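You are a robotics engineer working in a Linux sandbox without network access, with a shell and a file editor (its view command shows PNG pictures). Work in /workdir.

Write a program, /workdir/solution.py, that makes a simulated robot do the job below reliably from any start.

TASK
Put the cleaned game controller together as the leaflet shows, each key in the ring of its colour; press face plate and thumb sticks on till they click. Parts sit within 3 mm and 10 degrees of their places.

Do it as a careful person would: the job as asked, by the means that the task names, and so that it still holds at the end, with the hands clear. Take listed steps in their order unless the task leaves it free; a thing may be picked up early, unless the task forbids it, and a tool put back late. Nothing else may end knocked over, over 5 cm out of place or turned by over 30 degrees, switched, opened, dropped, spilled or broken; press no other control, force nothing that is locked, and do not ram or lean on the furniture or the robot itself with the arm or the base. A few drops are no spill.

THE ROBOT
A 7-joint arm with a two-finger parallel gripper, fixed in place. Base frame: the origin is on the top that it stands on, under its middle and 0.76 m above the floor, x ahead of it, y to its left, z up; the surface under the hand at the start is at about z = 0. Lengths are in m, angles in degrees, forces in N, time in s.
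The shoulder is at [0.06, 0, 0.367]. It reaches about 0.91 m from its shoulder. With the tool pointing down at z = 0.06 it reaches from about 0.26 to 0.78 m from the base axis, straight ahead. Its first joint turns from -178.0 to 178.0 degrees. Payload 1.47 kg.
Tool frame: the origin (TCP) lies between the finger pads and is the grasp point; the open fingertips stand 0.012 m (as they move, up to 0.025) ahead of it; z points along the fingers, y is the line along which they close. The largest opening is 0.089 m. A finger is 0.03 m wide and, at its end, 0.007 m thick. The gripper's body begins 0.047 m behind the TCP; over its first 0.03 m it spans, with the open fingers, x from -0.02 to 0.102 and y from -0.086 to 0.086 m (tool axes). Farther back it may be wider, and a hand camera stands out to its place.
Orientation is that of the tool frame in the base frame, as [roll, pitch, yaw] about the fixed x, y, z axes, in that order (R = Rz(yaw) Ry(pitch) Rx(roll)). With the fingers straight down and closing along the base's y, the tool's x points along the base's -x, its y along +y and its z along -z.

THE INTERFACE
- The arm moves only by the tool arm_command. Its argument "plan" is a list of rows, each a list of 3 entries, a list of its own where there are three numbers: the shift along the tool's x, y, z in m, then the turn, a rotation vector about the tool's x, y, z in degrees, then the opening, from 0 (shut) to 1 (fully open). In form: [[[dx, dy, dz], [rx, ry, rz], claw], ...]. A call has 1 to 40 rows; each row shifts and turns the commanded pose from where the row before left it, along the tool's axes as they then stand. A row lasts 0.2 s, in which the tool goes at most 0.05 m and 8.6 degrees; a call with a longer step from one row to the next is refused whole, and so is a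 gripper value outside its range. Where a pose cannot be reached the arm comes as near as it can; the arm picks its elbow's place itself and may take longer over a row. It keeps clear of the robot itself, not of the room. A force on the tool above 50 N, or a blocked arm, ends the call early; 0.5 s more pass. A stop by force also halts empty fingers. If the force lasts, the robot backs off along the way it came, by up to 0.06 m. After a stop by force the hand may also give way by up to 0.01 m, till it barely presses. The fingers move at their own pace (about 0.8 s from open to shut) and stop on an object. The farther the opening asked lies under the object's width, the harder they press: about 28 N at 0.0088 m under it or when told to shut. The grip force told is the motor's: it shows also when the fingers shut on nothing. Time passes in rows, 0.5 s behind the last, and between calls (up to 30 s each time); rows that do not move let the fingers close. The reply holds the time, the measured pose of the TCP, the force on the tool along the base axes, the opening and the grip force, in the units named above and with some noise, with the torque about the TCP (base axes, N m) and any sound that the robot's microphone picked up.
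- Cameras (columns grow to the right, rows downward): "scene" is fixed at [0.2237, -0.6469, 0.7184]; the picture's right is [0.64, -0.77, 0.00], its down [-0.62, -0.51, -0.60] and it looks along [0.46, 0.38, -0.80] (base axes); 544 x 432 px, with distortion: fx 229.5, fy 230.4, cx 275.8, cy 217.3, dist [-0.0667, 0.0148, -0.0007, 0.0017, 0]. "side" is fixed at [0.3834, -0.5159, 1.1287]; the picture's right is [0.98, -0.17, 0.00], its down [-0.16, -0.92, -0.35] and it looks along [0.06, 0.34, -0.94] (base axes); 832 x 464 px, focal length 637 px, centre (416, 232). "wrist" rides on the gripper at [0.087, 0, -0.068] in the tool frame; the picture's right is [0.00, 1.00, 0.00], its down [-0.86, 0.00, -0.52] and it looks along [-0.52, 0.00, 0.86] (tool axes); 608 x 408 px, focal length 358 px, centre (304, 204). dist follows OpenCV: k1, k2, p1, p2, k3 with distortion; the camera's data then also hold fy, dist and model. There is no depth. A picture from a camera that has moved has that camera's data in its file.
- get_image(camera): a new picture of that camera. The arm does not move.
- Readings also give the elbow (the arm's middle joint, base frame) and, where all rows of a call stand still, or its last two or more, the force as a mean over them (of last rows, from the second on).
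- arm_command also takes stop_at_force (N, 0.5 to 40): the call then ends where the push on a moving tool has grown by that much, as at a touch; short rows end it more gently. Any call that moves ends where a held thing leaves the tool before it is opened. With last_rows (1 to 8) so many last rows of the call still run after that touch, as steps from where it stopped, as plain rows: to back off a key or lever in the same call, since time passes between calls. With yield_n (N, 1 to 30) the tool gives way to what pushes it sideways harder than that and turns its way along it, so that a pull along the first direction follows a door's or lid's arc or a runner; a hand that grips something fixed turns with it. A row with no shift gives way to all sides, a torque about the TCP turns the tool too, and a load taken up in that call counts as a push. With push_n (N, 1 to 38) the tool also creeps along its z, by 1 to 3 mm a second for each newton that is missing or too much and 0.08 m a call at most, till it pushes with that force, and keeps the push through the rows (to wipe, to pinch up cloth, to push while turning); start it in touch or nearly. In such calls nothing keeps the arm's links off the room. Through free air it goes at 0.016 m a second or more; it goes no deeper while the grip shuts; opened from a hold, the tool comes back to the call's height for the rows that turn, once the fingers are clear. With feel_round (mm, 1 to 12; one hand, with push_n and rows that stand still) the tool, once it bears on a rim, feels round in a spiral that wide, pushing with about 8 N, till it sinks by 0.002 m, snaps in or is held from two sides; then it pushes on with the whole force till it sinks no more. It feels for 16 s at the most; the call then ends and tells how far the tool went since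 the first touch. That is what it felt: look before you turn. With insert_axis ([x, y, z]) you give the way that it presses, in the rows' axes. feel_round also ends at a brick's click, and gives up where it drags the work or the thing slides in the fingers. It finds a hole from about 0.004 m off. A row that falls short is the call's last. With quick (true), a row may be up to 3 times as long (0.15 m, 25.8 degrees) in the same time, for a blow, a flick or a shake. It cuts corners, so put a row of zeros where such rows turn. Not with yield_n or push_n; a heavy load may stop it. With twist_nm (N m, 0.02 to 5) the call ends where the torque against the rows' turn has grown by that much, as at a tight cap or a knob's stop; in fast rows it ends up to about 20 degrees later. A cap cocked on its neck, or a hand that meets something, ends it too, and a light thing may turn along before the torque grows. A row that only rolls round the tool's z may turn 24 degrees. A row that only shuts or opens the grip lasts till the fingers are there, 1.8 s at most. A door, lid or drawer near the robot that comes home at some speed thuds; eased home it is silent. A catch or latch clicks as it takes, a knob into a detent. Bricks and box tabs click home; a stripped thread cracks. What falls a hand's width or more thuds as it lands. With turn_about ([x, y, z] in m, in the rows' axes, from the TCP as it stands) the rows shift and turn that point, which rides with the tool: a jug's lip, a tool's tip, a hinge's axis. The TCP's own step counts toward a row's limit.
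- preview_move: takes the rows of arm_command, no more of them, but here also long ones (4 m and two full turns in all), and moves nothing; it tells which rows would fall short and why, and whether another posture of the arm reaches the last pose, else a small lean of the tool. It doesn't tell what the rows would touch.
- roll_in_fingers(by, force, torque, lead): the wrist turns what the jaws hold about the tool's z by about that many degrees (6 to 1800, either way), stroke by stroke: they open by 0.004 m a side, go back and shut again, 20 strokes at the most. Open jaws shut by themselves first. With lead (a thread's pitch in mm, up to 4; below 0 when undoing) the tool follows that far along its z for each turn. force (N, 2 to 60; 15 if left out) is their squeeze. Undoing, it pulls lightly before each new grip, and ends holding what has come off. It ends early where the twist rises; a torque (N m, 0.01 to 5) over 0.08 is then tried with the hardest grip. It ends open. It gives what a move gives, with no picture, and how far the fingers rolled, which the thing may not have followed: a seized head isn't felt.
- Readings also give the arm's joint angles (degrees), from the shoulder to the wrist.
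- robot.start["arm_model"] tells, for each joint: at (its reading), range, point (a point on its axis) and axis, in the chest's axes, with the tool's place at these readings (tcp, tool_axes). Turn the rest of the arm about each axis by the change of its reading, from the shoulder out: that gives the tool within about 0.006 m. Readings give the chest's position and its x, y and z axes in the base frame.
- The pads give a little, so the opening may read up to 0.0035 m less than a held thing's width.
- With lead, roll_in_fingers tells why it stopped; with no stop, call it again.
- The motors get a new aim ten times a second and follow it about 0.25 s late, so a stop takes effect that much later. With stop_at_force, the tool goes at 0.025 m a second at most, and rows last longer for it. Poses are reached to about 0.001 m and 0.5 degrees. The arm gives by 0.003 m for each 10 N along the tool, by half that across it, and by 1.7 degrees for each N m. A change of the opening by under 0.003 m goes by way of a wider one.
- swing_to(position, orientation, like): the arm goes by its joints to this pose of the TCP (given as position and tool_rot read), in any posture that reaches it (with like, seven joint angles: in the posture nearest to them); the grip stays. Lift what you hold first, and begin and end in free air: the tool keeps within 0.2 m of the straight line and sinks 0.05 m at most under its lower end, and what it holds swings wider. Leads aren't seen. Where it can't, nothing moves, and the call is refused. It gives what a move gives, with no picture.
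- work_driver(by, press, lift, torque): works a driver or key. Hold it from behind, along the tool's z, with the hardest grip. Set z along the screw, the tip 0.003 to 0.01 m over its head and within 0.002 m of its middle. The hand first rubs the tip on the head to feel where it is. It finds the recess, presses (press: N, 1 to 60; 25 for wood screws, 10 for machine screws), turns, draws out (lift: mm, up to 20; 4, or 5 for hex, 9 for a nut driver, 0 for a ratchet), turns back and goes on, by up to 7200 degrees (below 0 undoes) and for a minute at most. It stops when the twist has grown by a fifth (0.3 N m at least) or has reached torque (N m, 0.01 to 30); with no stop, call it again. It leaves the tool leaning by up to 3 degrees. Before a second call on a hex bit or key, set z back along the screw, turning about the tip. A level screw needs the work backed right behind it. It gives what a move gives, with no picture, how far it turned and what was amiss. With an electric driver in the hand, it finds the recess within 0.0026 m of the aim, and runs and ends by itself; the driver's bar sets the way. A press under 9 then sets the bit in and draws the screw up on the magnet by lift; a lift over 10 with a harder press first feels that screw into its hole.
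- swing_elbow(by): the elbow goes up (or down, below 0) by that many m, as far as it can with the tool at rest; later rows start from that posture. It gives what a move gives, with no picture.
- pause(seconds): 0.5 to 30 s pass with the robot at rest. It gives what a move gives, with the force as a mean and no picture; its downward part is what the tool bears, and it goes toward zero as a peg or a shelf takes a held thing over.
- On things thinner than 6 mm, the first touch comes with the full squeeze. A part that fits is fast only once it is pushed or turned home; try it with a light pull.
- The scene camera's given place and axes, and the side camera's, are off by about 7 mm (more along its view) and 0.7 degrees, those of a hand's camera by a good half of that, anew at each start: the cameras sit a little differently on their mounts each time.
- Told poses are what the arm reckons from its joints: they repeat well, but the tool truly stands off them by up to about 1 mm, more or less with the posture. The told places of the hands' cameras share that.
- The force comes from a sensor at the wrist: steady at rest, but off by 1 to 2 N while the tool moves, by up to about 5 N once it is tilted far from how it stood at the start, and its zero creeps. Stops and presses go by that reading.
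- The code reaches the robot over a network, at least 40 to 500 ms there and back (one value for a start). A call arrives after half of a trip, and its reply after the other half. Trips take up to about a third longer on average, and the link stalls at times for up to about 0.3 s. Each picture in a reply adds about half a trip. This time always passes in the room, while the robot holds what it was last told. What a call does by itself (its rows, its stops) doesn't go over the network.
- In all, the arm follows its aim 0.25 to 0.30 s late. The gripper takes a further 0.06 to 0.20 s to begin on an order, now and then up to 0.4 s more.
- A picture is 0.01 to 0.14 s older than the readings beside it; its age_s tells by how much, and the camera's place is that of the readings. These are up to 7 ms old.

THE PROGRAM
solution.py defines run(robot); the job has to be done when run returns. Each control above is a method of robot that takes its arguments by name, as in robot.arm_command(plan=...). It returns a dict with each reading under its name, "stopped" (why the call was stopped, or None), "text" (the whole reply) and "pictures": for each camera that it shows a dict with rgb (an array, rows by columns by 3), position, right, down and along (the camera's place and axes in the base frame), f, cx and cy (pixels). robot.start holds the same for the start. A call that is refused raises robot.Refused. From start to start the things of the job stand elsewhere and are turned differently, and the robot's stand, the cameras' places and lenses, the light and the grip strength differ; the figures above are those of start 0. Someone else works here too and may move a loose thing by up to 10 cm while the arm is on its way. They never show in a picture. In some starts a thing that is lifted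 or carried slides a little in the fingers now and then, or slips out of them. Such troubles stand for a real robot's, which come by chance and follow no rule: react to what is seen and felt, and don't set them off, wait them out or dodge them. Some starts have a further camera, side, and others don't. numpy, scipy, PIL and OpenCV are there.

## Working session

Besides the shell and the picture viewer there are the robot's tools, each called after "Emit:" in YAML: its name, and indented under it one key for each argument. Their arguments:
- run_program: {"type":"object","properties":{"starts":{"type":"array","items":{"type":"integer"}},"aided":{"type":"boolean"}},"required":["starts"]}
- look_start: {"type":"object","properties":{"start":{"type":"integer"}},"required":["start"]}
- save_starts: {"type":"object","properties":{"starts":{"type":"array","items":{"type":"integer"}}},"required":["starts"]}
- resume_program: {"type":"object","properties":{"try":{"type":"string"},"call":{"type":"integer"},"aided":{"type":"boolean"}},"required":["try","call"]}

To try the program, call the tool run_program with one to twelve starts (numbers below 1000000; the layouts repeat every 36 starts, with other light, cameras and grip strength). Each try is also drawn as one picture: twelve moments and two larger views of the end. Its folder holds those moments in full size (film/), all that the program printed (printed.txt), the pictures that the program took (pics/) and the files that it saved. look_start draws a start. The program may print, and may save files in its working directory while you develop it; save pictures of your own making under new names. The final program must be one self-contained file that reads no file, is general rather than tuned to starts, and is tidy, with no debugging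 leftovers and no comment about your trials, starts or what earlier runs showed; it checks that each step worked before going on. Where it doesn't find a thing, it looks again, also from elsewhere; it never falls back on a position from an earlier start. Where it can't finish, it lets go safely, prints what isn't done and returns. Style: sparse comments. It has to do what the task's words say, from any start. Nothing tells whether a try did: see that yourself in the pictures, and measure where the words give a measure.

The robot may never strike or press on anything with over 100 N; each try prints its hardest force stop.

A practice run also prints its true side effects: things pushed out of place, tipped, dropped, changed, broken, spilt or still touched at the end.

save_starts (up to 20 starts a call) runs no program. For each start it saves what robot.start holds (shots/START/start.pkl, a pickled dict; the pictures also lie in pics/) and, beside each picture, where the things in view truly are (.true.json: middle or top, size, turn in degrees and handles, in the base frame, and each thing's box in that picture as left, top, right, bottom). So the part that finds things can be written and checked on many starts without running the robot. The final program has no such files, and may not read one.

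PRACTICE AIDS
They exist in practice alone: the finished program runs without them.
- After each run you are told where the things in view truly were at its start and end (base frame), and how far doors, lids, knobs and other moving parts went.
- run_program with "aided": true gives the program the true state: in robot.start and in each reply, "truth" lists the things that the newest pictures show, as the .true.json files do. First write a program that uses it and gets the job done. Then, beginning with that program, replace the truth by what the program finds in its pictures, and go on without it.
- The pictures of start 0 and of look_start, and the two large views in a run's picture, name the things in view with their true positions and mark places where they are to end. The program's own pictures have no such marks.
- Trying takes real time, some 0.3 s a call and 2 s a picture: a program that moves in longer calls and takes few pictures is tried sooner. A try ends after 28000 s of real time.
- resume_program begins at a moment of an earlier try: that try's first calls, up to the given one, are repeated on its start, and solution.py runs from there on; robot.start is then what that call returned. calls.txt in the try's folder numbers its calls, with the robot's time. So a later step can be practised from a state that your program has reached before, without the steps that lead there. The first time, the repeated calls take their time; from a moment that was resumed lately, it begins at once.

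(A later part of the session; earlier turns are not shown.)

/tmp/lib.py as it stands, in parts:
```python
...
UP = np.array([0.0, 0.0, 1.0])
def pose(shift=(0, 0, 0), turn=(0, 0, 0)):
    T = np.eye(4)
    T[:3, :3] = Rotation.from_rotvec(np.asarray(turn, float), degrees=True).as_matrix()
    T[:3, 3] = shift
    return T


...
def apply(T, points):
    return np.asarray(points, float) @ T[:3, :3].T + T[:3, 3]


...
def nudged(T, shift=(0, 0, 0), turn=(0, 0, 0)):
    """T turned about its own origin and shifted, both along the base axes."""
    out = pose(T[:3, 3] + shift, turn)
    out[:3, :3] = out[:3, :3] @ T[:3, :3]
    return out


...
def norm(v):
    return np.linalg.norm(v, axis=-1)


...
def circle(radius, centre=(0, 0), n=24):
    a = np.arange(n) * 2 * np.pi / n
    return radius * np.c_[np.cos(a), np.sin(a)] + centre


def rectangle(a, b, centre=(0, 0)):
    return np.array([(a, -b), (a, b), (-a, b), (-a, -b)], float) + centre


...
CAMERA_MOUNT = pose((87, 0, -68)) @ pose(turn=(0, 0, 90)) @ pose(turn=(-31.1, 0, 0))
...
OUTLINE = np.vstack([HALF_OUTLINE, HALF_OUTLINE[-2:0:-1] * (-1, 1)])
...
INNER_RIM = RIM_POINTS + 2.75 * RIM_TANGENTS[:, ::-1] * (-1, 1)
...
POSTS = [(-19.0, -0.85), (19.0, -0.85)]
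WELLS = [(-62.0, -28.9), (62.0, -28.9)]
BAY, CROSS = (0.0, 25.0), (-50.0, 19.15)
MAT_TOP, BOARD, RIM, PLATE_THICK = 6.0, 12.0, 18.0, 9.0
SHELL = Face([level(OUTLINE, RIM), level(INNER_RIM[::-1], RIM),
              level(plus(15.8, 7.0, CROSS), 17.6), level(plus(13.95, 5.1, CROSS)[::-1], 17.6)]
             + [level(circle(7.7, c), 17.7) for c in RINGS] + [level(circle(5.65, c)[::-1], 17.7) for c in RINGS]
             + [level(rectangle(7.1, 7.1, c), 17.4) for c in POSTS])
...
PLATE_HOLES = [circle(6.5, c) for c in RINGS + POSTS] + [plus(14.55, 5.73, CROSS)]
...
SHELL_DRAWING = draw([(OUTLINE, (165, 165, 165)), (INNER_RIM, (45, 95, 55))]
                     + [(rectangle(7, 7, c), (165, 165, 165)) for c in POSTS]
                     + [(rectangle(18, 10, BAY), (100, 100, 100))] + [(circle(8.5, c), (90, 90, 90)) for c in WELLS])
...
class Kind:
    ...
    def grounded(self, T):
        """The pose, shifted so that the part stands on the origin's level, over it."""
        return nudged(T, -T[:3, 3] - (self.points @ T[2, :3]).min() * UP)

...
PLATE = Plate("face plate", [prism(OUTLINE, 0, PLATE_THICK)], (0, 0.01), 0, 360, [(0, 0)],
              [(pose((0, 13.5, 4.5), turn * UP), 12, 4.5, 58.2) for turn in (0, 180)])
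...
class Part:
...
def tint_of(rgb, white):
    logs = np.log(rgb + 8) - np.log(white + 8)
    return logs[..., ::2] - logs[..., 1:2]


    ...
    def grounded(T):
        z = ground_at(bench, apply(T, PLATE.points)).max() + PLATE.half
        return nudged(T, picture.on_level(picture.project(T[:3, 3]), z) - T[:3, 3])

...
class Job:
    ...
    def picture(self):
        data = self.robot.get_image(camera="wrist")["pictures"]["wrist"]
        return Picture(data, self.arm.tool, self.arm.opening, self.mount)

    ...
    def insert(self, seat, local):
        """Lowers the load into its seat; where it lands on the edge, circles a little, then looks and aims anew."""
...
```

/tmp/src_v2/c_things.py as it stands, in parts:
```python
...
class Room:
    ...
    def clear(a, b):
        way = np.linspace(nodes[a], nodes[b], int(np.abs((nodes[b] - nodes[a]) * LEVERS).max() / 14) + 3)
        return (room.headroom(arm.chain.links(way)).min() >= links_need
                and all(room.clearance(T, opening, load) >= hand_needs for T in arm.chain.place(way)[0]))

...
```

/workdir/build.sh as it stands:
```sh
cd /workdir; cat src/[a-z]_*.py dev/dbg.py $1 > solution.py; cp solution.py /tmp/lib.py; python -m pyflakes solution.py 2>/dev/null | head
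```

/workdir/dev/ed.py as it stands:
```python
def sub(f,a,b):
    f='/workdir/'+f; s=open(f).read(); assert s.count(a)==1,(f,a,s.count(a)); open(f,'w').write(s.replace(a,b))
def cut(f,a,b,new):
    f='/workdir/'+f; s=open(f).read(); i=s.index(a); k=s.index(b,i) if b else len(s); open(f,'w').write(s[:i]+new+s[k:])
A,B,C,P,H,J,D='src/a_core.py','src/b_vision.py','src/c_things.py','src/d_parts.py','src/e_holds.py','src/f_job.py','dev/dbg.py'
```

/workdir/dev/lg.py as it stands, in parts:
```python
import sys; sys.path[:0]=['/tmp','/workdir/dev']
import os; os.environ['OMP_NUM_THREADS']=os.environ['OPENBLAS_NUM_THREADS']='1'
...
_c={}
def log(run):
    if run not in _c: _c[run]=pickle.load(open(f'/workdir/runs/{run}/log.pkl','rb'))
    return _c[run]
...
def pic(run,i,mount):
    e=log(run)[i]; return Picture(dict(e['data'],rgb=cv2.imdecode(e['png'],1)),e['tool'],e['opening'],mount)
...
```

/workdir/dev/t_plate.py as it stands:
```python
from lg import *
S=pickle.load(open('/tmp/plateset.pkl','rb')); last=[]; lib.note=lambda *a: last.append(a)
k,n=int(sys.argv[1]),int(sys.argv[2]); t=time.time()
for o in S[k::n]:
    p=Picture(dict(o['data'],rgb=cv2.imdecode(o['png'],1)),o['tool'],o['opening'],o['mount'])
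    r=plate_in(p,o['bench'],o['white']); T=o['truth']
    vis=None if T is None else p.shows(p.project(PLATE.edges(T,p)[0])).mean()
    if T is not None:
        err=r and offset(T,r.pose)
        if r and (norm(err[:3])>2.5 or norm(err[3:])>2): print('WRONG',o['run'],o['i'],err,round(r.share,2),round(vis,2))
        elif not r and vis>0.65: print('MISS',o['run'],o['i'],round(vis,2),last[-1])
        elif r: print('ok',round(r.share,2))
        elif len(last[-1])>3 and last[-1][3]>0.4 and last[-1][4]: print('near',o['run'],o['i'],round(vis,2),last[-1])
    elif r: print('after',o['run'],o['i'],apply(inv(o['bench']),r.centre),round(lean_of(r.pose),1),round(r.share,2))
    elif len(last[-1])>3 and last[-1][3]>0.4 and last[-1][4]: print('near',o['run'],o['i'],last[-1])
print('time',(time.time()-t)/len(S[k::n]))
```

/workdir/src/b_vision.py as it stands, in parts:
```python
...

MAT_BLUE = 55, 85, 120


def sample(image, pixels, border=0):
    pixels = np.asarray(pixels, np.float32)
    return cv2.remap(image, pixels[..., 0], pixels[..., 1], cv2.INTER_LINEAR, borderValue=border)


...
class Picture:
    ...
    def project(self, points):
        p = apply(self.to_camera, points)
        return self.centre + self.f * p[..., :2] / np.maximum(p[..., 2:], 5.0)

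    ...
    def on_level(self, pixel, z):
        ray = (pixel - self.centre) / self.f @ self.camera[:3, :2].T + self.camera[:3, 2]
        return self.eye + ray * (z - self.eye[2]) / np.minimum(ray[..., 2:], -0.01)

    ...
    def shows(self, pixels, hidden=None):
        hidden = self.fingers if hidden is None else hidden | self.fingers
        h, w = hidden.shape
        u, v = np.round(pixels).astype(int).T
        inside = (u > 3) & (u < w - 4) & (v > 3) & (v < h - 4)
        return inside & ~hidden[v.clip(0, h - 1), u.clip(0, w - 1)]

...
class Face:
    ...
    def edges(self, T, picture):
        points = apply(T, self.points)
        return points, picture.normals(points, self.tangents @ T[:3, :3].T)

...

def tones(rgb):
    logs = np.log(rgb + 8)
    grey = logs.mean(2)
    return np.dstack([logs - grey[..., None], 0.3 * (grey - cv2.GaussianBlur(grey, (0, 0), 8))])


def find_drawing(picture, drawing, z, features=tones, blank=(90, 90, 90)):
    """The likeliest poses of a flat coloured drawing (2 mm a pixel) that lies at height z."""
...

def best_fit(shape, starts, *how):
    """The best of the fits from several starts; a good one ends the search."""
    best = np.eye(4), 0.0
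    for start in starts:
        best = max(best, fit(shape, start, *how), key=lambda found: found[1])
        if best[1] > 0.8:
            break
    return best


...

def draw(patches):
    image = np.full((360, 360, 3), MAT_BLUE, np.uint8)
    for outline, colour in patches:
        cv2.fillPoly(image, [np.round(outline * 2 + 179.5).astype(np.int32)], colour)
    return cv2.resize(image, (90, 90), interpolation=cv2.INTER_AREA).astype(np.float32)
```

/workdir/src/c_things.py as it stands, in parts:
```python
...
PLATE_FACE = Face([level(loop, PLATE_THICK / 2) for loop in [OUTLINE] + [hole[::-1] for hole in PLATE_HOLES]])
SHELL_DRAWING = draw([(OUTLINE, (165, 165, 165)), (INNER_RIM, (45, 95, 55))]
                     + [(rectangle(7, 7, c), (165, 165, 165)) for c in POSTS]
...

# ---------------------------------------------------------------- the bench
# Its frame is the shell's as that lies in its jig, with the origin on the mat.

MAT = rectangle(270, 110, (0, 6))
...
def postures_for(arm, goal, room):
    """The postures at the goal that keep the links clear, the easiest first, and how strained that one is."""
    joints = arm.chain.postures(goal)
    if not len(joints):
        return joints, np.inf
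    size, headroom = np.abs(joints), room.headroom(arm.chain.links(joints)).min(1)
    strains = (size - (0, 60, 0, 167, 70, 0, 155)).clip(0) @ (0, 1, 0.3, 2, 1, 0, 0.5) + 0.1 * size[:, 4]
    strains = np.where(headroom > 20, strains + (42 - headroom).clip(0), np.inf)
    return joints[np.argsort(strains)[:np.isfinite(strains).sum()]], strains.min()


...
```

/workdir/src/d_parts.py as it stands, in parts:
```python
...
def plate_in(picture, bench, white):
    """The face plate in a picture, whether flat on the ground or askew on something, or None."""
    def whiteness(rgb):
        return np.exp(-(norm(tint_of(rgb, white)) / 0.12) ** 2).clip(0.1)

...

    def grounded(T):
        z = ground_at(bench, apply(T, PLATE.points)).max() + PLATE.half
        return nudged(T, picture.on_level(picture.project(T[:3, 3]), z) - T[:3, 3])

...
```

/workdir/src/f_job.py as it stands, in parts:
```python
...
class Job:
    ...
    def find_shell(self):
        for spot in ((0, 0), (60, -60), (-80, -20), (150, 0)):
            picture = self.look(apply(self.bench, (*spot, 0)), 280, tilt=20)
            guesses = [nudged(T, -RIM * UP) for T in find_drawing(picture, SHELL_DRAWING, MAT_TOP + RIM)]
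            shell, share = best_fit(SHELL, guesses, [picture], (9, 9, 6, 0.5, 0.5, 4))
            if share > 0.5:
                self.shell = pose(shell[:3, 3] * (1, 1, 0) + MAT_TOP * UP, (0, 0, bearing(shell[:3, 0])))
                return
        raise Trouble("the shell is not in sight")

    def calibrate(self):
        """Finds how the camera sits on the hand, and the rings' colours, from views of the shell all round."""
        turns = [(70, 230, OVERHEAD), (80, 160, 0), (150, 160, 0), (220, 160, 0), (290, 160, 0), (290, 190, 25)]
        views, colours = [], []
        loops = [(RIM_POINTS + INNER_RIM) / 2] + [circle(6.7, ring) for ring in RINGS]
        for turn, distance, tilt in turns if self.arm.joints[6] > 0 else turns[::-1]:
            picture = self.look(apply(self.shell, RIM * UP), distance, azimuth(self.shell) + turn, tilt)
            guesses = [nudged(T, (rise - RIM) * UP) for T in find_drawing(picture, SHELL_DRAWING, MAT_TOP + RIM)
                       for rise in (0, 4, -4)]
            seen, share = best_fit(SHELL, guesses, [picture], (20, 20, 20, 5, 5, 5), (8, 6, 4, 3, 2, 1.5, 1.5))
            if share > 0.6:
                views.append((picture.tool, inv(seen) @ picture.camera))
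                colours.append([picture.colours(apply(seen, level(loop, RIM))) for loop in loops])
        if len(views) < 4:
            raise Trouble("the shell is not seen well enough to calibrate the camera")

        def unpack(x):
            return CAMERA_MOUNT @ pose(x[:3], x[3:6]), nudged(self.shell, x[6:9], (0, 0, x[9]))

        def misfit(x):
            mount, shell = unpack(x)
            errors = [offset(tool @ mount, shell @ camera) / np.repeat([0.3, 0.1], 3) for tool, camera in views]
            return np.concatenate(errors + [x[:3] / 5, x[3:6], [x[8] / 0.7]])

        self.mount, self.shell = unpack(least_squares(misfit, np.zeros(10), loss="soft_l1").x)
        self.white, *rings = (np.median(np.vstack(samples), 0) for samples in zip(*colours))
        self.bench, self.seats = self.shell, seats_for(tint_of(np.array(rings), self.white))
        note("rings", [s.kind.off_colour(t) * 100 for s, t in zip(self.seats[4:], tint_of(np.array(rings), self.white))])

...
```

```bash
cd /workdir; cat > /tmp/e.py <<'E'
import sys; sys.path.insert(0,'/workdir/dev')
from ed import *
cut(B,'def tones(','def best_fit(','''def find_drawing(picture, drawing, z, features):
    """The likeliest poses of a flat drawing (2 mm a pixel) at height z; `features` gives the like for pixels."""
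    middle = picture.on_level(picture.centre, z)
    grid = (np.arange(340) - 170) * 2.0
    top_view = features(picture.project(middle + np.dstack(np.meshgrid(grid, grid) + (np.zeros((340, 340)),))))
    half, peaks = (len(drawing) - 1) / 2, []
    for yaw in range(0, 360, 4):
        turned = cv2.warpAffine(drawing, cv2.getRotationMatrix2D((half, half), -yaw, 1), drawing.shape[:2],
                                borderMode=cv2.BORDER_REPLICATE)
        _, match, _, at = cv2.minMaxLoc(cv2.matchTemplate(np.float32(top_view), turned, cv2.TM_CCOEFF_NORMED))
        peaks.append((match, yaw, *at))
    return [pose(middle + (2 * (u + half - 170), 2 * (v + half - 170), 0), (0, 0, yaw))
            for _, yaw, u, v in sorted(peaks, reverse=True)[:12]]


def tones(rgb):
    logs = np.log(rgb + 8)
    grey = logs.mean(2)
    return np.dstack([logs - grey[..., None], 0.3 * (grey - cv2.GaussianBlur(grey, (0, 0), 8))])


''')
sub(B,'''MAT_BLUE = 55, 85, 120


''','')
sub(B,'''def draw(patches):
    image = np.full((360, 360, 3), MAT_BLUE, np.uint8)
''','''def draw(ground, patches):
    image = np.full((360, 360, 3), ground, np.uint8)
''')
cut(C,'SHELL_DRAWING =','''

# ---------------------------------------------------------------- the bench''','''SHELL_DRAWING = tones(draw((55, 85, 120), [
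    (OUTLINE, (165, 165, 165)), (INNER_RIM, (45, 95, 55)), *((rectangle(7, 7, c), (165, 165, 165)) for c in POSTS),
    (rectangle(18, 10, BAY), (100, 100, 100)), *((circle(8.5, c), (90, 90, 90)) for c in WELLS)]))
PLATE_DRAWING = draw(0, [(OUTLINE, 255), *((hole, 0) for hole in PLATE_HOLES)])[..., 0]


def shell_guesses(picture):
    smooth = cv2.GaussianBlur(picture.rgb, (0, 0), 0.8)
    rims = find_drawing(picture, SHELL_DRAWING, MAT_TOP + RIM, lambda pixels: tones(sample(smooth, pixels, (90,) * 3)))
    return [nudged(T, (rise - RIM) * UP) for T in rims for rise in (0, 4, -4)]
''')
sub(J,'''            guesses = [nudged(T, (rise - RIM) * UP) for T in find_drawing(picture, SHELL_DRAWING, MAT_TOP + RIM)
                       for rise in (0, 4, -4)]
            seen, share = best_fit(SHELL, guesses, [picture], (20, 20, 20, 5, 5, 5), (8, 6, 4, 3, 2, 1.5, 1.5))
''','''            seen, share = best_fit(SHELL, shell_guesses(picture), [picture], (20, 20, 20, 5, 5, 5),
                                   (8, 6, 4, 3, 2, 1.5, 1.5))
''')
sub(J,'''            guesses = [nudged(T, -RIM * UP) for T in find_drawing(picture, SHELL_DRAWING, MAT_TOP + RIM)]
            shell, share = best_fit(SHELL, guesses, [picture]''','''            shell, share = best_fit(SHELL, shell_guesses(picture), [picture]''')
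cut(P,'''    def whiteness(rgb):''','''    def grounded(T):
        z =''','''    tints = tint_of(cv2.GaussianBlur(picture.rgb, (0, 0), 1), white)
    whiteness = np.float32(np.exp(-(norm(tints) / 0.12) ** 2) * ~picture.fingers)

    def plausible(T):
        face = picture.project(apply(T, PLATE.solid[PLATE.solid[:, 2] == PLATE.half]))
        return (picture.shows(picture.project(PLATE.edges(T, picture)[0])).mean() > 0.6
                and sample(whiteness, face[None])[0, picture.shows(face)].mean() > 0.55)

    def outlines(z):
        tops = find_drawing(picture, PLATE_DRAWING, z, lambda pixels: sample(whiteness, pixels).clip(0.1))
        return list(filter(plausible, (nudged(T, -PLATE.half * UP) for T in tops)))

''')
E
python /tmp/e.py; sh build.sh; cd dev; cat > t_tmp.py <<'E'
from lg import *
import lg
lib.note=lambda *a: None
for run in sorted(glob.glob('/workdir/runs/04[4-6]*/log.pkl')+glob.glob('/workdir/runs/030*/log.pkl')):
    run=run.split('/')[-2]; out=[]
    for i in range(7):
        e=log(run)[i]; p=pic(run,i,CAMERA_MOUNT)
        out.append(round(best_fit(SHELL,shell_guesses(p),[p],(20,20,20,5,5,5),(8,6,4,3,2,1.5,1.5))[1],2))
    print(run,min(out),end='; '); lg._c.clear()
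E
python t_tmp.py;  (python t_plate.py 0 2 > /tmp/a.txt & python t_plate.py 1 2 > /tmp/b.txt; wait); cat /tmp/a.txt /tmp/b.txt | grep -c ^ok;  cat /tmp/a.txt /tmp/b.txt | grep ^ok | sort | head -8 | tr '\n' ' '; cat /tmp/a.txt /tmp/b.txt | grep -v ^ok | sort | cut -c1-170
```

```text
030_start12 0.93; 030_start19 0.92; 030_start22 0.71; 030_start23 0.85; 030_start26 0.88; 030_start29 0.93; 044_start46 0.88; 044_start48 0.71; 044_start55 0.91; 044_start64 0.91; 045_start54 0.89; 045_start57 0.93; 045_start65 0.9; 045_start70 0.9; 045_start71 0.93; 045_start84 0.87; 046_start101 0.92; 046_start37 0.81; 046_start39 0.91; 046_start40 0.93; 046_start41 0.87; 046_start42 0.93; 046_start43 0.76; 046_start90 0.86; 132
ok 0.62 ok 0.64 ok 0.68 ok 0.69 ok 0.69 ok 0.69 ok 0.69 ok 0.71 WRONG 046_start43 18 [ 1.4 -1.2  2.  -0.8 -0.1  0. ] 0.84 0.69
after 046_start101 100 [  64.3 -170.4   -0.8] 0.1 0.99
after 046_start101 107 [  63.8 -170.1   -1. ] 0.1 0.98
after 046_start101 117 [  63.7 -171.4   -1.1] 0.2 0.99
after 046_start101 120 [  64.  -170.5   -1. ] 0.1 0.97
after 046_start101 127 [  64.2 -170.3   -1.2] 0.0 0.97
after 046_start101 65 [  63.  -170.2   -1. ] 0.0 0.97
after 046_start101 67 [  63.4 -169.9   -0.9] 0.2 1.0
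after 046_start101 68 [  63.7 -170.5   -0.7] 0.1 1.0
after 046_start101 69 [  63.  -170.    -1.1] 0.2 1.0
after 046_start101 76 [  63.5 -170.    -1. ] 0.2 0.99
after 046_start101 77 [  64.  -170.5   -0.8] 0.1 0.99
after 046_start101 78 [  63.2 -170.2   -0.9] 0.2 1.0
after 046_start101 88 [  63.6 -170.1   -0.9] 0.2 1.0
after 046_start101 89 [  63.9 -170.4   -0.8] 0.1 0.99
after 046_start101 90 [  63.6 -170.1   -0.9] 0.2 1.0
after 046_start37 83 [-16.4  12.3  37.9] 1.6 0.87
after 046_start37 85 [  59.5 -170.2   -0.8] 0.1 0.95
after 046_start37 87 [  59.9 -170.    -0.7] 0.1 0.99
after 046_start37 89 [  59.3 -169.8   -0.7] 0.1 0.99
after 046_start40 82 [  60.5 -170.7   -0.8] 0.2 0.99
time 0.6028966314491184
time 0.6268989112260362
```

```bash
cd /workdir; python - <<'E'
import glob,re,numpy as np
Q=[]
for f in glob.glob('runs/04[4-6]*/moves.txt'):
    for l in open(f):
        Q.append(eval(l[l.index('q[')+1:]))
Q=np.abs(np.array(Q)); print(len(Q))
for p in (50,90,99,99.9,100): print(p,np.percentile(Q,p,axis=0).round())
H=np.histogram2d(Q[:,1],Q[:,2],bins=[np.arange(0,100,10),np.arange(0,100,10)])[0].astype(int); print(H)
E
grep -h " hold \| restage " runs/04[4-6]*/notes.txt | awk '{print int($NF/10)*10}' | sort -n | uniq -c | tr '\n' ';'; grep -c "no route" runs/04[4-6]*/notes.txt | tr '\n' ' '
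```

```text
5099
50 [ 21.  22.   2. 138.   7.  26. 122.]
90 [ 57.  44.  15. 162.  40.  57. 155.]
99 [ 98.  63.  57. 170.  97.  80. 167.]
99.9 [117.  80.  78. 174. 137.  98. 170.]
100 [127.  96.  88. 175. 140. 107. 176.]
[[ 549  185   63   18    5    1    0    0    0]
 [1132  142   60   31   21    9    4    0    0]
 [1259   65   24   13    8   11   14    0    2]
 [ 726   37   12    9    5    6    4    5    1]
 [ 389   16    3    0    3    3    0    2    0]
 [ 153   21    0    0    0    0    1    3    1]
 [  58    4    0    0    2    0    1    1    1]
 [   6    2    0    0    0    2    0    0    0]
 [   0    0    0    0    0    3    0    0    0]]
     85 0;     86 10;     38 20;      6 30;      5 40;      6 50;      2 60;      1 70;      2 80;      2 90;      1 110;      1 150;runs/044_start46/notes.txt:0 runs/044_start48/notes.txt:0 runs/044_start55/notes.txt:0 runs/044_start64/notes.txt:0 runs/045_start54/notes.txt:0 runs/045_start57/notes.txt:0 runs/045_start65/notes.txt:0 runs/045_start70/notes.txt:0 runs/045_start71/notes.txt:0 runs/045_start84/notes.txt:0 runs/046_start101/notes.txt:0 runs/046_start37/notes.txt:0 runs/046_start39/notes.txt:6 runs/046_start40/notes.txt:0 runs/046_start41/notes.txt:0 runs/046_start42/notes.txt:2 runs/046_start43/notes.txt:2 runs/046_start90/notes.txt:0 
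```

```bash
cd /workdir; cat > /tmp/e.py <<'E'
import sys; sys.path.insert(0,'/workdir/dev')
from ed import *
sub(C,'''+ 0.1 * size[:, 4]
''','''+ 0.1 * size[:, 4]
    strains += (size[:, 1] - 45).clip(0) * size[:, 2] / 25
''')
E
python /tmp/e.py; sh build.sh; cd dev; (python t_reach.py 0 12 17 29 > /tmp/a.txt & python t_reach.py 1 3 4 6 18 > /tmp/b.txt; wait); cat /tmp/a.txt /tmp/b.txt
```

```text
0 [11, 31, 26, 6, 8, 8, 13, 13, 14, 9, 8] min 22 [20.0, 34.0, 36.0] [] 25
12 [11, 32, 26, 5, 8, 8, 13, 13, 14, 9, 8] min 41 [34.0, 36.0, 37.0] [] 24
17 [11, 32, 26, 5, 8, 8, 13, 13, 14, 9, 8] min 41 [34.0, 36.0, 37.0] [] 24
29 [12, 28, 26, 7, 8, 9, 13, 13, 11, 10, 10] min 29 [21.0, 24.0, 33.0] [] 23
1 [10, 26, 26, 4, 8, 8, 13, 13, 5, 9, 8] min 41 [35.0, 42.0, 42.0] [] 18
3 [10, 26, 26, 4, 8, 8, 13, 13, 5, 9, 8] min 56 [36.0, 38.0, 42.0] [] 17
4 [10, 26, 26, 4, 8, 8, 13, 13, 5, 9, 8] min 48 [39.0, 42.0, 42.0] [] 17
6 [10, 26, 26, 4, 8, 8, 13, 13, 5, 9, 8] min 49 [35.0, 39.0, 42.0] [] 20
18 [12, 28, 26, 6, 8, 8, 13, 13, 13, 9, 9] min 5 [36.0, 36.0, 36.0] [] 20
```

Emit:
run_program:
  starts: [137,73,76,53,120,44,45,47]

```text
start 137: the program ran to its end; ended at 694 s after 375 calls; force stops 0; side effects: none; picture: runs/047_start137/film.png
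truly, at the start (base frame, m): rumble motor middle [0.451, -0.325, 0.013], turned -116.0 degrees; rumble motor middle [0.377, -0.41, 0.007], turned 103.0 degrees; orange battery middle [0.555, -0.279, 0.013], turned 45.0 degrees; yellow push key middle [0.429, -0.364, 0.01], turned -71.0 degrees; red push key middle [0.587, -0.196, 0.016], turned 93.0 degrees; green push key middle [0.539, -0.471, 0.01], turned -94.0 degrees; blue push key middle [0.284, -0.307, 0.01], turned 28.0 degrees; cross key middle [0.599, -0.235, 0.016], turned -45.0 degrees; face plate middle [0.256, 0.011, 0.011], turned -45.0 degrees; thumb stick middle [0.508, -0.271, 0.018], turned -45.0 degrees; thumb stick middle [0.493, -0.368, 0.018], turned -112.0 degrees; controller shell middle [0.384, -0.118, 0.022], turned -45.0 degrees; blue work mat middle [0.389, -0.113, 0.008], turned -45.0 degrees
truly, at the end (base frame, m): 
truly, parts that move: kitchen scale tare button slides from 0 (shut) to 2 (open) mm: -0 at the start, -0 to -0 on the way, -0 at the end; right bench drawer slides from 0 (shut) to 310 (open) mm: 0 at the start, 0 to 0 on the way, 0 at the end; left bench drawer slides from 0 (shut) to 310 (open) mm: 0 at the start, 0 to 0 on the way, 0 at the end
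the motor has slid in the fingers
the held thing left the tool; the commanded pose is now the me
filled 11 clicks 3 cpu 125

start 73: the program ran to its end; ended at 711 s after 341 calls; force stops 0; side effects: none; picture: runs/047_start73/film.png
truly, at the start (base frame, m): rumble motor middle [0.557, -0.314, 0.007], turned -160.0 degrees; rumble motor middle [0.668, -0.377, 0.007], turned 137.0 degrees; orange battery middle [0.652, -0.259, 0.013], turned 81.0 degrees; yellow push key middle [0.591, -0.266, 0.016], turned -45.0 degrees; red push key middle [0.414, -0.271, 0.01], turned 145.0 degrees; green push key middle [0.588, -0.433, 0.01], turned 145.0 degrees; blue push key middle [0.564, -0.239, 0.016], turned -45.0 degrees; cross key middle [0.529, -0.383, 0.01], turned -85.0 degrees; face plate middle [0.362, 0.047, 0.011], turned -45.0 degrees; thumb stick middle [0.633, -0.131, 0.018], turned -45.0 degrees; thumb stick middle [0.703, -0.198, 0.018], turned -67.0 degrees
truly, at the end (base frame, m): 
truly, parts that move: kitchen scale tare button slides from 0 (shut) to 2 (open) mm: -0 at the start, -0 to -0 on the way, -0 at the end
the battery is no longer where it was seen
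filled 11 clicks 3 cpu 82

start 76: the program ran to its end; ended at 705 s after 339 calls; force stops 0; side effects: none; picture: runs/047_start76/film.png
truly, at the start (base frame, m): rumble motor middle [0.605, -0.39, 0.007], turned -76.0 degrees; rumble motor middle [0.629, -0.222, 0.013], turned 116.0 degrees; orange battery middle [0.661, -0.244, 0.013], turned 45.0 degrees; yellow push key middle [0.68, -0.162, 0.016], turned -6.0 degrees; red push key middle [0.443, 0.102, 0.016], turned -123.0 degrees; green push key middle [0.673, -0.34, 0.01], turned 149.0 degrees; blue push key middle [0.616, -0.251, 0.016], turned -43.0 degrees; cross key middle [0.718, -0.213, 0.016], turned -68.0 degrees; face plate middle [0.362, 0.047, 0.011], turned -45.0 degrees; thumb stick middle [0.549, -0.322, 0.012], turned -3.0 degrees; thumb stick middle [0.631, -0.336, 0.012], turned 131.0 degrees
truly, at the end (base frame, m): 
truly, parts that move: kitchen scale tare button slides from 0 (shut) to 2 (open) mm: -0 at the start, -0 to -0 on the way, -0 at the end
the battery has slid in the fingers
filled 11 clicks 3 cpu 78

start 53: the program ran to its end; ended at 554 s after 321 calls; force stops 0; side effects: none; picture: runs/047_start53/film.png
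truly, at the start (base frame, m): 
truly, at the end (base frame, m): 
truly, parts that move: kitchen scale tare button slides from 0 (shut) to 2 (open) mm: -0 at the start, -0 to -0 on the way, -0 at the end
filled 11 clicks 3 cpu 75

start 120: the program ran to its end; ended at 1737 s after 686 calls; force stops 0; side effects: none; picture: runs/047_start120/film.png
truly, at the start (base frame, m): 
truly, at the end (base frame, m): rumble motor middle [0.372, -0.074, 0.017], turned -91.0 degrees; rumble motor middle [0.285, 0.014, 0.017], turned 56.0 degrees; orange battery middle [0.367, 0.008, 0.017], turned -46.0 degrees; yellow push key middle [0.407, -0.023, 0.028], turned -28.0 degrees; red push key middle [0.407, -0.042, 0.028], turned -22.0 degrees; green push key middle [0.388, -0.042, 0.028], turned 1.0 degrees; blue push key middle [0.388, -0.023, 0.028], turned 94.0 degrees; cross key middle [0.328, 0.039, 0.028], turned 44.0 degrees; face plate middle [0.349, -0.01, 0.029], turned -46.0 degrees; thumb stick middle [0.335, 0.003, 0.036], turned -124.0 degrees; thumb stick middle [0.368, -0.027, 0.046], turned -113.0 degrees; controller leaflet middle [0.742, -0.318, 0.133], turned -45.0 degrees; right bench drawer middle [0.451, -0.383, -0.127], slid to 0.0 (shut 0.0, open 0.31)
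truly, parts that move: right bench drawer slides from 0 (shut) to 310 (open) mm: 0 at the start, 0 to 0 on the way, 0 at the end; kitchen scale tare button slides from 0 (shut) to 2 (open) mm: -0 at the start, -0 to -0 on the way, -0 at the end; left bench drawer slides from 0 (shut) to 310 (open) mm: 0 at the start, 0 to 0 on the way, 0 at the end
the held thing left the tool; the commanded pose is now the me
The thumb stick looks home, but no click was heard.
the thumb stick is not in its place
no thumb stick is in sight
no thumb stick is in sight
no thumb stick is in sight
no thumb stick is in sight
no thumb stick is in sight
no thumb stick is in sight
no thumb stick is in sight
Stopped: no thumb stick is in sight. Not in place: thumb stick.
filled 10 clicks 2 cpu 507

start 44: the program ran to its end; ended at 1286 s after 644 calls; force stops 0; side effects: none; picture: runs/047_start44/film.png
truly, at the start (base frame, m): 
truly, at the end (base frame, m): 
truly, parts that move: right bench drawer slides from 0 (shut) to 310 (open) mm: 0 at the start, 0 to 0 on the way, 0 at the end; kitchen scale tare button slides from 0 (shut) to 2 (open) mm: -0 at the start, -0 to -0 on the way, -0 at the end
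the held thing left the tool; the commanded pose is now the me
the motor does not go into its place
the motor does not go into its place
the motor does not go into its place
the motor does not go into its place
the motor does not go into its place
the motor has slid in the fingers
the motor does not go into its place
Stopped: the motor does not go into its place. Not in place: motor, cross key, blue key, red key, yellow key, green key, face plate, thumb stick, thumb stick.
filled 2 clicks 0 cpu 215

start 45: the program ran to its end; ended at 597 s after 313 calls; force stops 0; side effects: none; picture: runs/047_start45/film.png
truly, at the start (base frame, m): rumble motor middle [0.233, 0.365, 0.013], turned -24.0 degrees; rumble motor middle [0.678, 0.175, 0.007], turned 112.0 degrees; orange battery middle [0.621, 0.282, 0.013], turned 66.0 degrees; yellow push key middle [0.598, 0.156, 0.01], turned -45.0 degrees; red push key middle [0.507, 0.125, 0.01], turned 175.0 degrees; green push key middle [0.666, 0.289, 0.016], turned -60.0 degrees; blue push key middle [0.277, 0.208, 0.016], turned 58.0 degrees; cross key middle [0.649, 0.362, 0.016], turned -80.0 degrees; face plate middle [0.223, 0.289, 0.011], turned 0.0 degrees; thumb stick middle [0.703, 0.13, 0.012], turned 168.0 degrees; thumb stick middle [0.602, 0.385, 0.018], turned -168.0 degrees; controller shell middle [0.405, 0.289, 0.022], turned 0.0 degrees; blue work mat middle [0.405, 0.295, 0.008], turned 0.0 degrees
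truly, at the end (base frame, m): 
truly, parts that move: right bench drawer slides from 0 (shut) to 310 (open) mm: 0 at the start, 0 to 0 on the way, 0 at the end; kitchen scale tare button slides from 0 (shut) to 2 (open) mm: -0 at the start, -0 to -0 on the way, -0 at the end; left bench drawer slides from 0 (shut) to 310 (open) mm: 0 at the start, 0 to 0 on the way, 0 at the end
filled 11 clicks 3 cpu 84

start 47: the program ran to its end; ended at 571 s after 319 calls; force stops 0; side effects: none; picture: runs/047_start47/film.png
truly, at the start (base frame, m): rumble motor middle [0.5, -0.249, 0.009], turned -149.0 degrees; rumble motor middle [0.275, -0.161, 0.007], turned 118.0 degrees; orange battery middle [0.555, -0.138, 0.013], turned 45.0 degrees; yellow push key middle [0.617, -0.057, 0.016], turned -160.0 degrees; red push key middle [0.324, -0.124, 0.01], turned 60.0 degrees; green push key middle [0.345, -0.204, 0.01], turned -82.0 degrees; blue push key middle [0.466, -0.221, 0.01], turned -25.0 degrees; cross key middle [0.599, -0.094, 0.016], turned -45.0 degrees; face plate middle [0.258, 0.201, 0.011], turned 39.0 degrees; thumb stick middle [0.469, -0.308, 0.012], turned 71.0 degrees; thumb stick middle [0.562, -0.06, 0.018], turned -45.0 degrees; controller shell middle [0.384, 0.024, 0.022], turned -45.0 degrees; blue work mat middle [0.389, 0.028, 0.008], turned -45.0 degrees; measuring jug middle [0.552, 0.198, 0.073], turned -35.0 degrees; kitchen scale tare button middle [0.71, -0.075, 0.019], slid to -0.0 (shut 0.0, open 0.002); kitchen scale middle [0.732, 0.025, 0.009], turned -45.0 degrees
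truly, at the end (base frame, m): 
truly, parts that move: kitchen scale tare button slides from 0 (shut) to 2 (open) mm: -0 at the start, -0 to -0 on the way, -0 at the end; right bench drawer slides from 0 (shut) to 310 (open) mm: 0 at the start, 0 to 0 on the way, 0 at the end; left bench drawer slides from 0 (shut) to 310 (open) mm: 0 at the start, 0 to 0 on the way, 0 at the end
filled 11 clicks 3 cpu 72
```

```bash
cd /workdir; awk '/found face plate/{f=1} f' runs/047_start120/notes.txt | cut -c1-150 | head -64; echo; awk '/found motor/{f=1} f' runs/047_start44/notes.txt | cut -c1-150 | head -60
```

```text
 522 p65 found face plate [-221.4  26.4  5.3] 0.20 0.98
 522 p65 hold [ 2.0 -13.5 22.3] -16.00 58.20 8.88 16.32
 528 p66 hover [ 0.8 0.7 -0.2] 0.74 0.79
 535 p66 gripped 58.90 [ 0.2 -0.3 -0.4]
 548 p66 halved [ 54.3 -4.3 -28.1 159.5 19.8 26.7 -78.2] [ 62.1  6.9 -49.0 165.1  45.0  -4.0 -152.1]
 554 p67 in hand [-0.5 -0.1 0.7 -0.0 -0.4 -0.2] 0.92
 554 p67 shell [-0.9 1.5 -0.1 -1.1] 0.73
 562 p67 down [-0.0 -0.1] 18.93 24.50
 573 p68 shell [-0.6 1.2 0.5 -0.9] 0.90
 573 p68 sits face plate [-0.0 0.0 -0.0] 0.81 0.01
 588 p71 found thumb stick [327.9 -76.1  6.1] 0.11 0.88
 588 p71 hold [ 2.0 0.0 27.4] 0.00 18.80 7.20 8.90
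 601 p72 hover [-0.9 -0.0 -0.0] 0.95 0.82
 608 p72 gripped 18.90 [ 0.4 0.9 -0.6]
 615 p72 TROUBLE the held thing left the tool; the commanded pose is now the measured one
 623 p73 changes []
 629 p75 found thumb stick [200.2  9.4 11.4] 0.13 0.77
 629 p75 hold [10.5 0.0 27.4] 0.00 18.80 7.20 10.16
 644 p76 hover [ 0.3 0.6 -0.0] 0.80 0.61
 651 p76 gripped 18.90 [-0.2 0.6 -1.0]
 660 p77 in hand [-0.8 -0.5 1.1] 0.70
 660 p77 shell [-0.7 1.4 0.6 -0.8] 0.86
 666 p77 down [0.3 0.4] 29.11 27.50
 669 p77 circled [-0.6 0.4] 24.59
 672 p77 push 7 65.60 None [ 1.0 -0.9 4.8]
 675 p77 push 11 61.10 snap [ 0.0 -1.0 10.4]
 683 p78 shell [-0.5 1.4 0.6 -1.0] 0.87
 683 p78 sits thumb stick [-0.2 0.5 0.2] 0.78 0.01
 692 p81 found thumb stick [199.9 -9.5  8.9] 74.48 0.60
 692 p81 restage thumb stick 74.48 0.00 [-1.9 0.0 27.3] 7.14 [-0.0 85.0 12.4] 15.98 15.98
 704 p82 hover [ 1.2 0.5 -0.0] 0.76 0.65
 712 p82 gripped 18.40 [-1.4 -0.2 0.3]
 749 p84 found thumb stick [-1.3 84.6 11.9] 0.04 0.76
 749 p84 hold [ 0.0 0.0 27.4] 0.00 18.80 7.20 9.73
 763 p85 hover [-0.4 -0.1 0.0] 0.90 0.74
 770 p85 gripped 18.90 [ 0.7 0.5 -0.6]
 775 p86 in hand [-1.8 0.2 0.3] 0.58
 775 p86 shell [ 0.1 0.9 0.7 -1.3] 0.93
 781 p86 down [-0.5 -0.8] 28.53 27.50
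 784 p86 circled [1.0 0.8] 25.04
 787 p86 push 7 71.40 None [ 0.2 -1.1 6.1]
 790 p86 push 11 71.40 None [-1.8 -0.7 12.2]
 793 p86 push 15 71.30 None [-2.3 -0.2 14.8]
 807 p86 push 15 82.00 None [-5.2 0.4 15.4]
 810 p86 push 20 82.00 None [-5.4 -0.2 17.7]
 812 p86 push 25 81.90 None [-7.7 0.1 26.3]
 818 p87 shell [-0.0 1.0 0.6 -0.7] 0.88
 818 p87 sits thumb stick [-1.0 -0.3 0.1] 0.48 0.01
 826 p89 shell [-0.3 1.1 0.8 -0.8] 0.90
 826 p89 sits face plate [-0.0 -0.0 0.0] 0.77 0.03
 826 p89 sits thumb stick [ 0.1 -0.1 -0.1] 0.81 0.01
 826 p89 sits thumb stick [ 0.0 0.9 -0.0] 0.11 0.00
 828 p90 shell [ 0.0 0.7 0.5 -0.8] 0.82
 828 p90 sits thumb stick [-0.1 0.2 0.0] 0.05 0.01
 831 p91 shell [-0.6 1.5 0.6 -0.8] 0.80
 831 p91 sits thumb stick [-0.0 -0.4 -0.0] 0.02 0.01
 838 p92 shell [-0.3 1.4 0.6 -0.8] 0.70
 838 p92 sits thumb stick [0.1 0.0 0.1] -0.03 0.00
 849 p92 push 18 82.00 None [-4.9 -0.1 17.5]
 854 p93 shell [-0.1 1.3 0.5 -0.9] 0.70
 854 p93 sits thumb stick [-0.2 -0.1 0.1] -0.02 0.00
 857 p94 shell [-0.0 1.5 0.4 -0.8] 0.86
 857 p94 sits thumb stick [-0.3 -0.0 -0.2] 0.15 0.00
 860 p95 shell [ 0.2 1.4 0.4 -0.9] 0.87

 100 p20 found motor [135.0  6.8  6.0] 0.04 0.69
 100 p20 hold [ 0.0 0.0 26.3] 0.00 16 2.32 25.89
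 112 p21 hover [-0.0 -0.7 0.0] 0.84 0.58
 117 p21 gripped 15.90 [ 0.5 -0.5 -1.2]
 121 p22 in hand [-0.1 -0.2 0.2] 0.82
 121 p22 shell [-0.6 0.1 0.3 -0.0] 0.96
 125 p22 down [-0.8 0.2] 11.65 12.50
 131 p23 shell [-0.1 -0.0 0.1 0.0] 0.94
 131 p23 sits motor [-0.0 0.5 0.1] 0.64 0.09
 139 p26 found motor [ 325.9 -122.2  0.6] 0.05 0.69
 139 p26 hold [ 0.0 0.0 26.3] 0.00 16 2.32 25.91
 150 p27 hover [ 0.3 0.0 -0.0] 0.87 0.63
 155 p27 gripped 15.90 [-0.1 -0.3 -0.4]
 158 p27 TROUBLE the held thing left the tool; the commanded pose is now the measured one
 170 p28 changes [14.9 14.0 11.6 9.5 7.9 7.6 7.6 5.2]
 177 p31 fallen motor [-46.2 -49.9 23.9] 4.92 0.00
 183 p34 fallen motor [ 76.1 -58.9 32.1] 50.65 0.00
 190 p37 fallen motor [19.0 -2.2 15.0] 61.12 0.43
 190 p37 shell [-0.2 -0.2 0.2 0.1] 0.94
 190 p37 restage motor 61.12 0.00 [-12.0  0.0 25.3] 3.06 [ 80.0 -94.0  6.5] 120.57 120.57
 217 p38 hover [1.1 0.7 0.0] 0.43 0.47
 222 p38 gripped 15.20 [ 0.5 -0.1 0.5]
 434 p83 found motor [ 340.0 -122.7  2.1] 90.00 0.49
 434 p83 restage motor 90.00 90.00 [ 0.0 0.0 20.2] 11.59 [ 0.0 85.0 8.0] 8.40 76.36
 453 p84 hover [ 0.1 0.1 -0.0] 0.89 0.52
 459 p84 gripped 13.20 [ 0.1 0.1 -0.6]
 485 p86 found motor [-0.8 85.1 7.7] 89.98 0.64
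 485 p86 restage motor 89.98 0.00 [-7.5 0.0 26.3] 1.97 [-30.0 -94.0  6.5] 67.00 67.00
 502 p87 hover [ 0.0 0.1 -0.0] 0.84 0.61
 509 p87 gripped 15.90 [-0.2 -0.2 -0.5]
 539 p89 found motor [-29.5 -93.6  6.4] 0.02 0.67
 539 p89 hold [ 0.0 0.0 26.3] 0.00 16 2.32 25.89
 550 p90 hover [-0.1 -0.4 -0.0] 0.83 0.62
 556 p90 gripped 15.90 [-0.4 -0.2 -0.4]
 559 p91 in hand [-0.1 -0.2 -0.0] 0.89
 559 p91 shell [-0.6 2.0 0.1 -1.8] 0.07
 563 p91 down [ 0.1 -0.5] 19.63 12.50
 566 p91 circled [-0.1 0.0] 19.43
 569 p91 circled [0.6 0.2] 19.33
 570 p92 in hand [-0.3 -0.2 -2.1] 0.87
 570 p92 shell [-1.0 1.9 0.0 -1.1] 0.06
 574 p92 down [-0.3 0.2] 19.41 12.50
 577 p92 circled [-0.5 0.6] 19.42
 580 p92 circled [ 0.6 -0.4] 19.22
 582 p93 in hand [-0.5 -0.2 -3.2] 0.85
 582 p93 shell [-0.9 2.2 -0.1 0.8] 0.06
 586 p93 down [-0.2 0.2] 19.13 12.50
 589 p93 circled [-0.3 -0.3] 19.04
 592 p93 circled [ 0.1 -0.3] 18.93
 594 p94 in hand [-0.6 -0.2 -5.0] 0.85
 594 p94 shell [-0.8 2.1 0.0 -1.7] 0.05
 598 p94 down [-0.2 0.7] 19.09 12.50
 601 p94 circled [ 0.0 -0.1] 19.10
 604 p94 circled [-0.2 0.1] 18.99
 606 p95 in hand [-0.6 -0.2 -5.3] 0.83
 606 p95 shell [ 0.3 1.3 -0.2 -0.5] 0.05
 610 p95 down [-0.0 0.4] 19.06 12.50
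 612 p95 circled [-0.0 0.1] 19.06
 616 p95 circled [ 0.1 -0.0] 18.86
 617 p96 in hand [-0.6 -0.2 -4.9] 0.62
```

```bash
cd /workdir && ls && wc -l src/*.py && cat build.sh && cat dev/dbg.py && ls runs | tail -20
```

```text
build.sh
dev
moves.txt
pics
runs
shots
solution.py
src
start0
  309 src/a_core.py
  197 src/b_vision.py
  175 src/c_things.py
  335 src/d_parts.py
   96 src/e_holds.py
  631 src/f_job.py
 1743 total
cd /workdir; cat src/[a-z]_*.py dev/dbg.py $1 > solution.py; cp solution.py /tmp/lib.py; python -m pyflakes solution.py 2>/dev/null | head


# ================= development harness
import pickle,time,traceback
_J=[]; LOG=[]; SEATS=seats_for([k.tint for k in KEYS])
def note(*a):
    f=lambda x: np.array2string(np.asarray(x,float),precision=1,suppress_small=True,floatmode='fixed').replace('  ',' ') if isinstance(x,(np.ndarray,list)) else '%.2f'%x if isinstance(x,float) else str(x)
    line_=' '.join(map(f,a)); open('notes.txt','a').write('%4.0f p%d %s\n'%(_J[0].arm.reply['time'],len(LOG)-1,line_))
    if a[0]=='TROUBLE': print(line_[8:70])
_run,_init,_pic,_fill=run,Job.__init__,Job.picture,Job.fill
def _i(self,robot): _init(self,robot); _J.append(self)
def _state(j):
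    ks=KINDS+[PLATE]
    return dict(mount=j.mount,shell=j.shell,bench=j.bench,white=j.white,filled=[j.seats.index(s) for s in j.filled],loose=[(ks.index(p.kind),p.pose,p.share,p.sure) for p in j.loose],
      load=j.load and (ks.index(j.load.kind),j.load.width,j.load.held,j.load.source),time=j.arm.reply['time'],asked=j.arm.asked)
def _restore(j,s):
    ks=KINDS+[PLATE]; j.mount,j.shell,j.bench,j.white=s['mount'],s['shell'],s['bench'],s['white']; j.seats=SEATS; j.filled=[SEATS[i] for i in s['filled']]; j.done=list(j.filled); j.loose=[]
    for k,T,sh,sure in s['loose']: j.loose.append(Part(ks[k],T,sh)); j.loose[-1].sure=sure
    j.load=s['load'] and Load(ks[s['load'][0]],*(s['load'][1:]+(None,))[:3])
def _p(self):
    rep=self.robot.get_image(camera='wrist'); data=rep['pictures']['wrist']
    if 'heard' in rep['text']: note('image reply',rep['text'][:200])
    LOG.append(dict(png=cv2.imencode('.png',np.uint8(data['rgb']))[1],data={k:v for k,v in data.items() if k!='rgb'},tool=self.arm.tool,opening=self.arm.opening,joints=self.arm.joints,state=_state(self),truth=rep.get('truth')))
    return Picture(data,self.arm.tool,self.arm.opening,self.mount)
Job.__init__,Job.picture=_i,_p
_read=Arm.read
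def _r(self,reply):
    _read(self,reply)
    if _J and 'contact_force' in reply:
        j=_J[0]; B=inv(j.bench) if j.bench is not None else np.eye(4)
        open('moves.txt','a').write('%6.1f %s t%.0f w%.1f F%s %s %s q%s\n'%(reply['time'],np.round(apply(B,self.tool[:3,3]),1),np.degrees(np.arctan2(self.tool[2,0],-self.tool[2,2])),self.opening,np.round(B[:3,:3]@reply['contact_force'],1),reply.get('heard') or '',(reply.get('stopped') or '')[:50],self.joints.tolist()))
    return reply
Arm.read=_r
def run(robot):
    t=time.process_time()
    try: _run(robot)
    except Exception: print(traceback.format_exc()[-900:])
    finally:
        j=_J[0]; print('filled',len(j.filled),'clicks',j.arm.clicks,'cpu',round(time.process_time()-t))
        pickle.dump(LOG,open('log.pkl','wb'))
045_start65
045_start70
045_start71
045_start84
046_start101
046_start37
046_start39
046_start40
046_start41
046_start42
046_start43
046_start90
047_start120
047_start137
047_start44
047_start45
047_start47
047_start53
047_start73
047_start76
```

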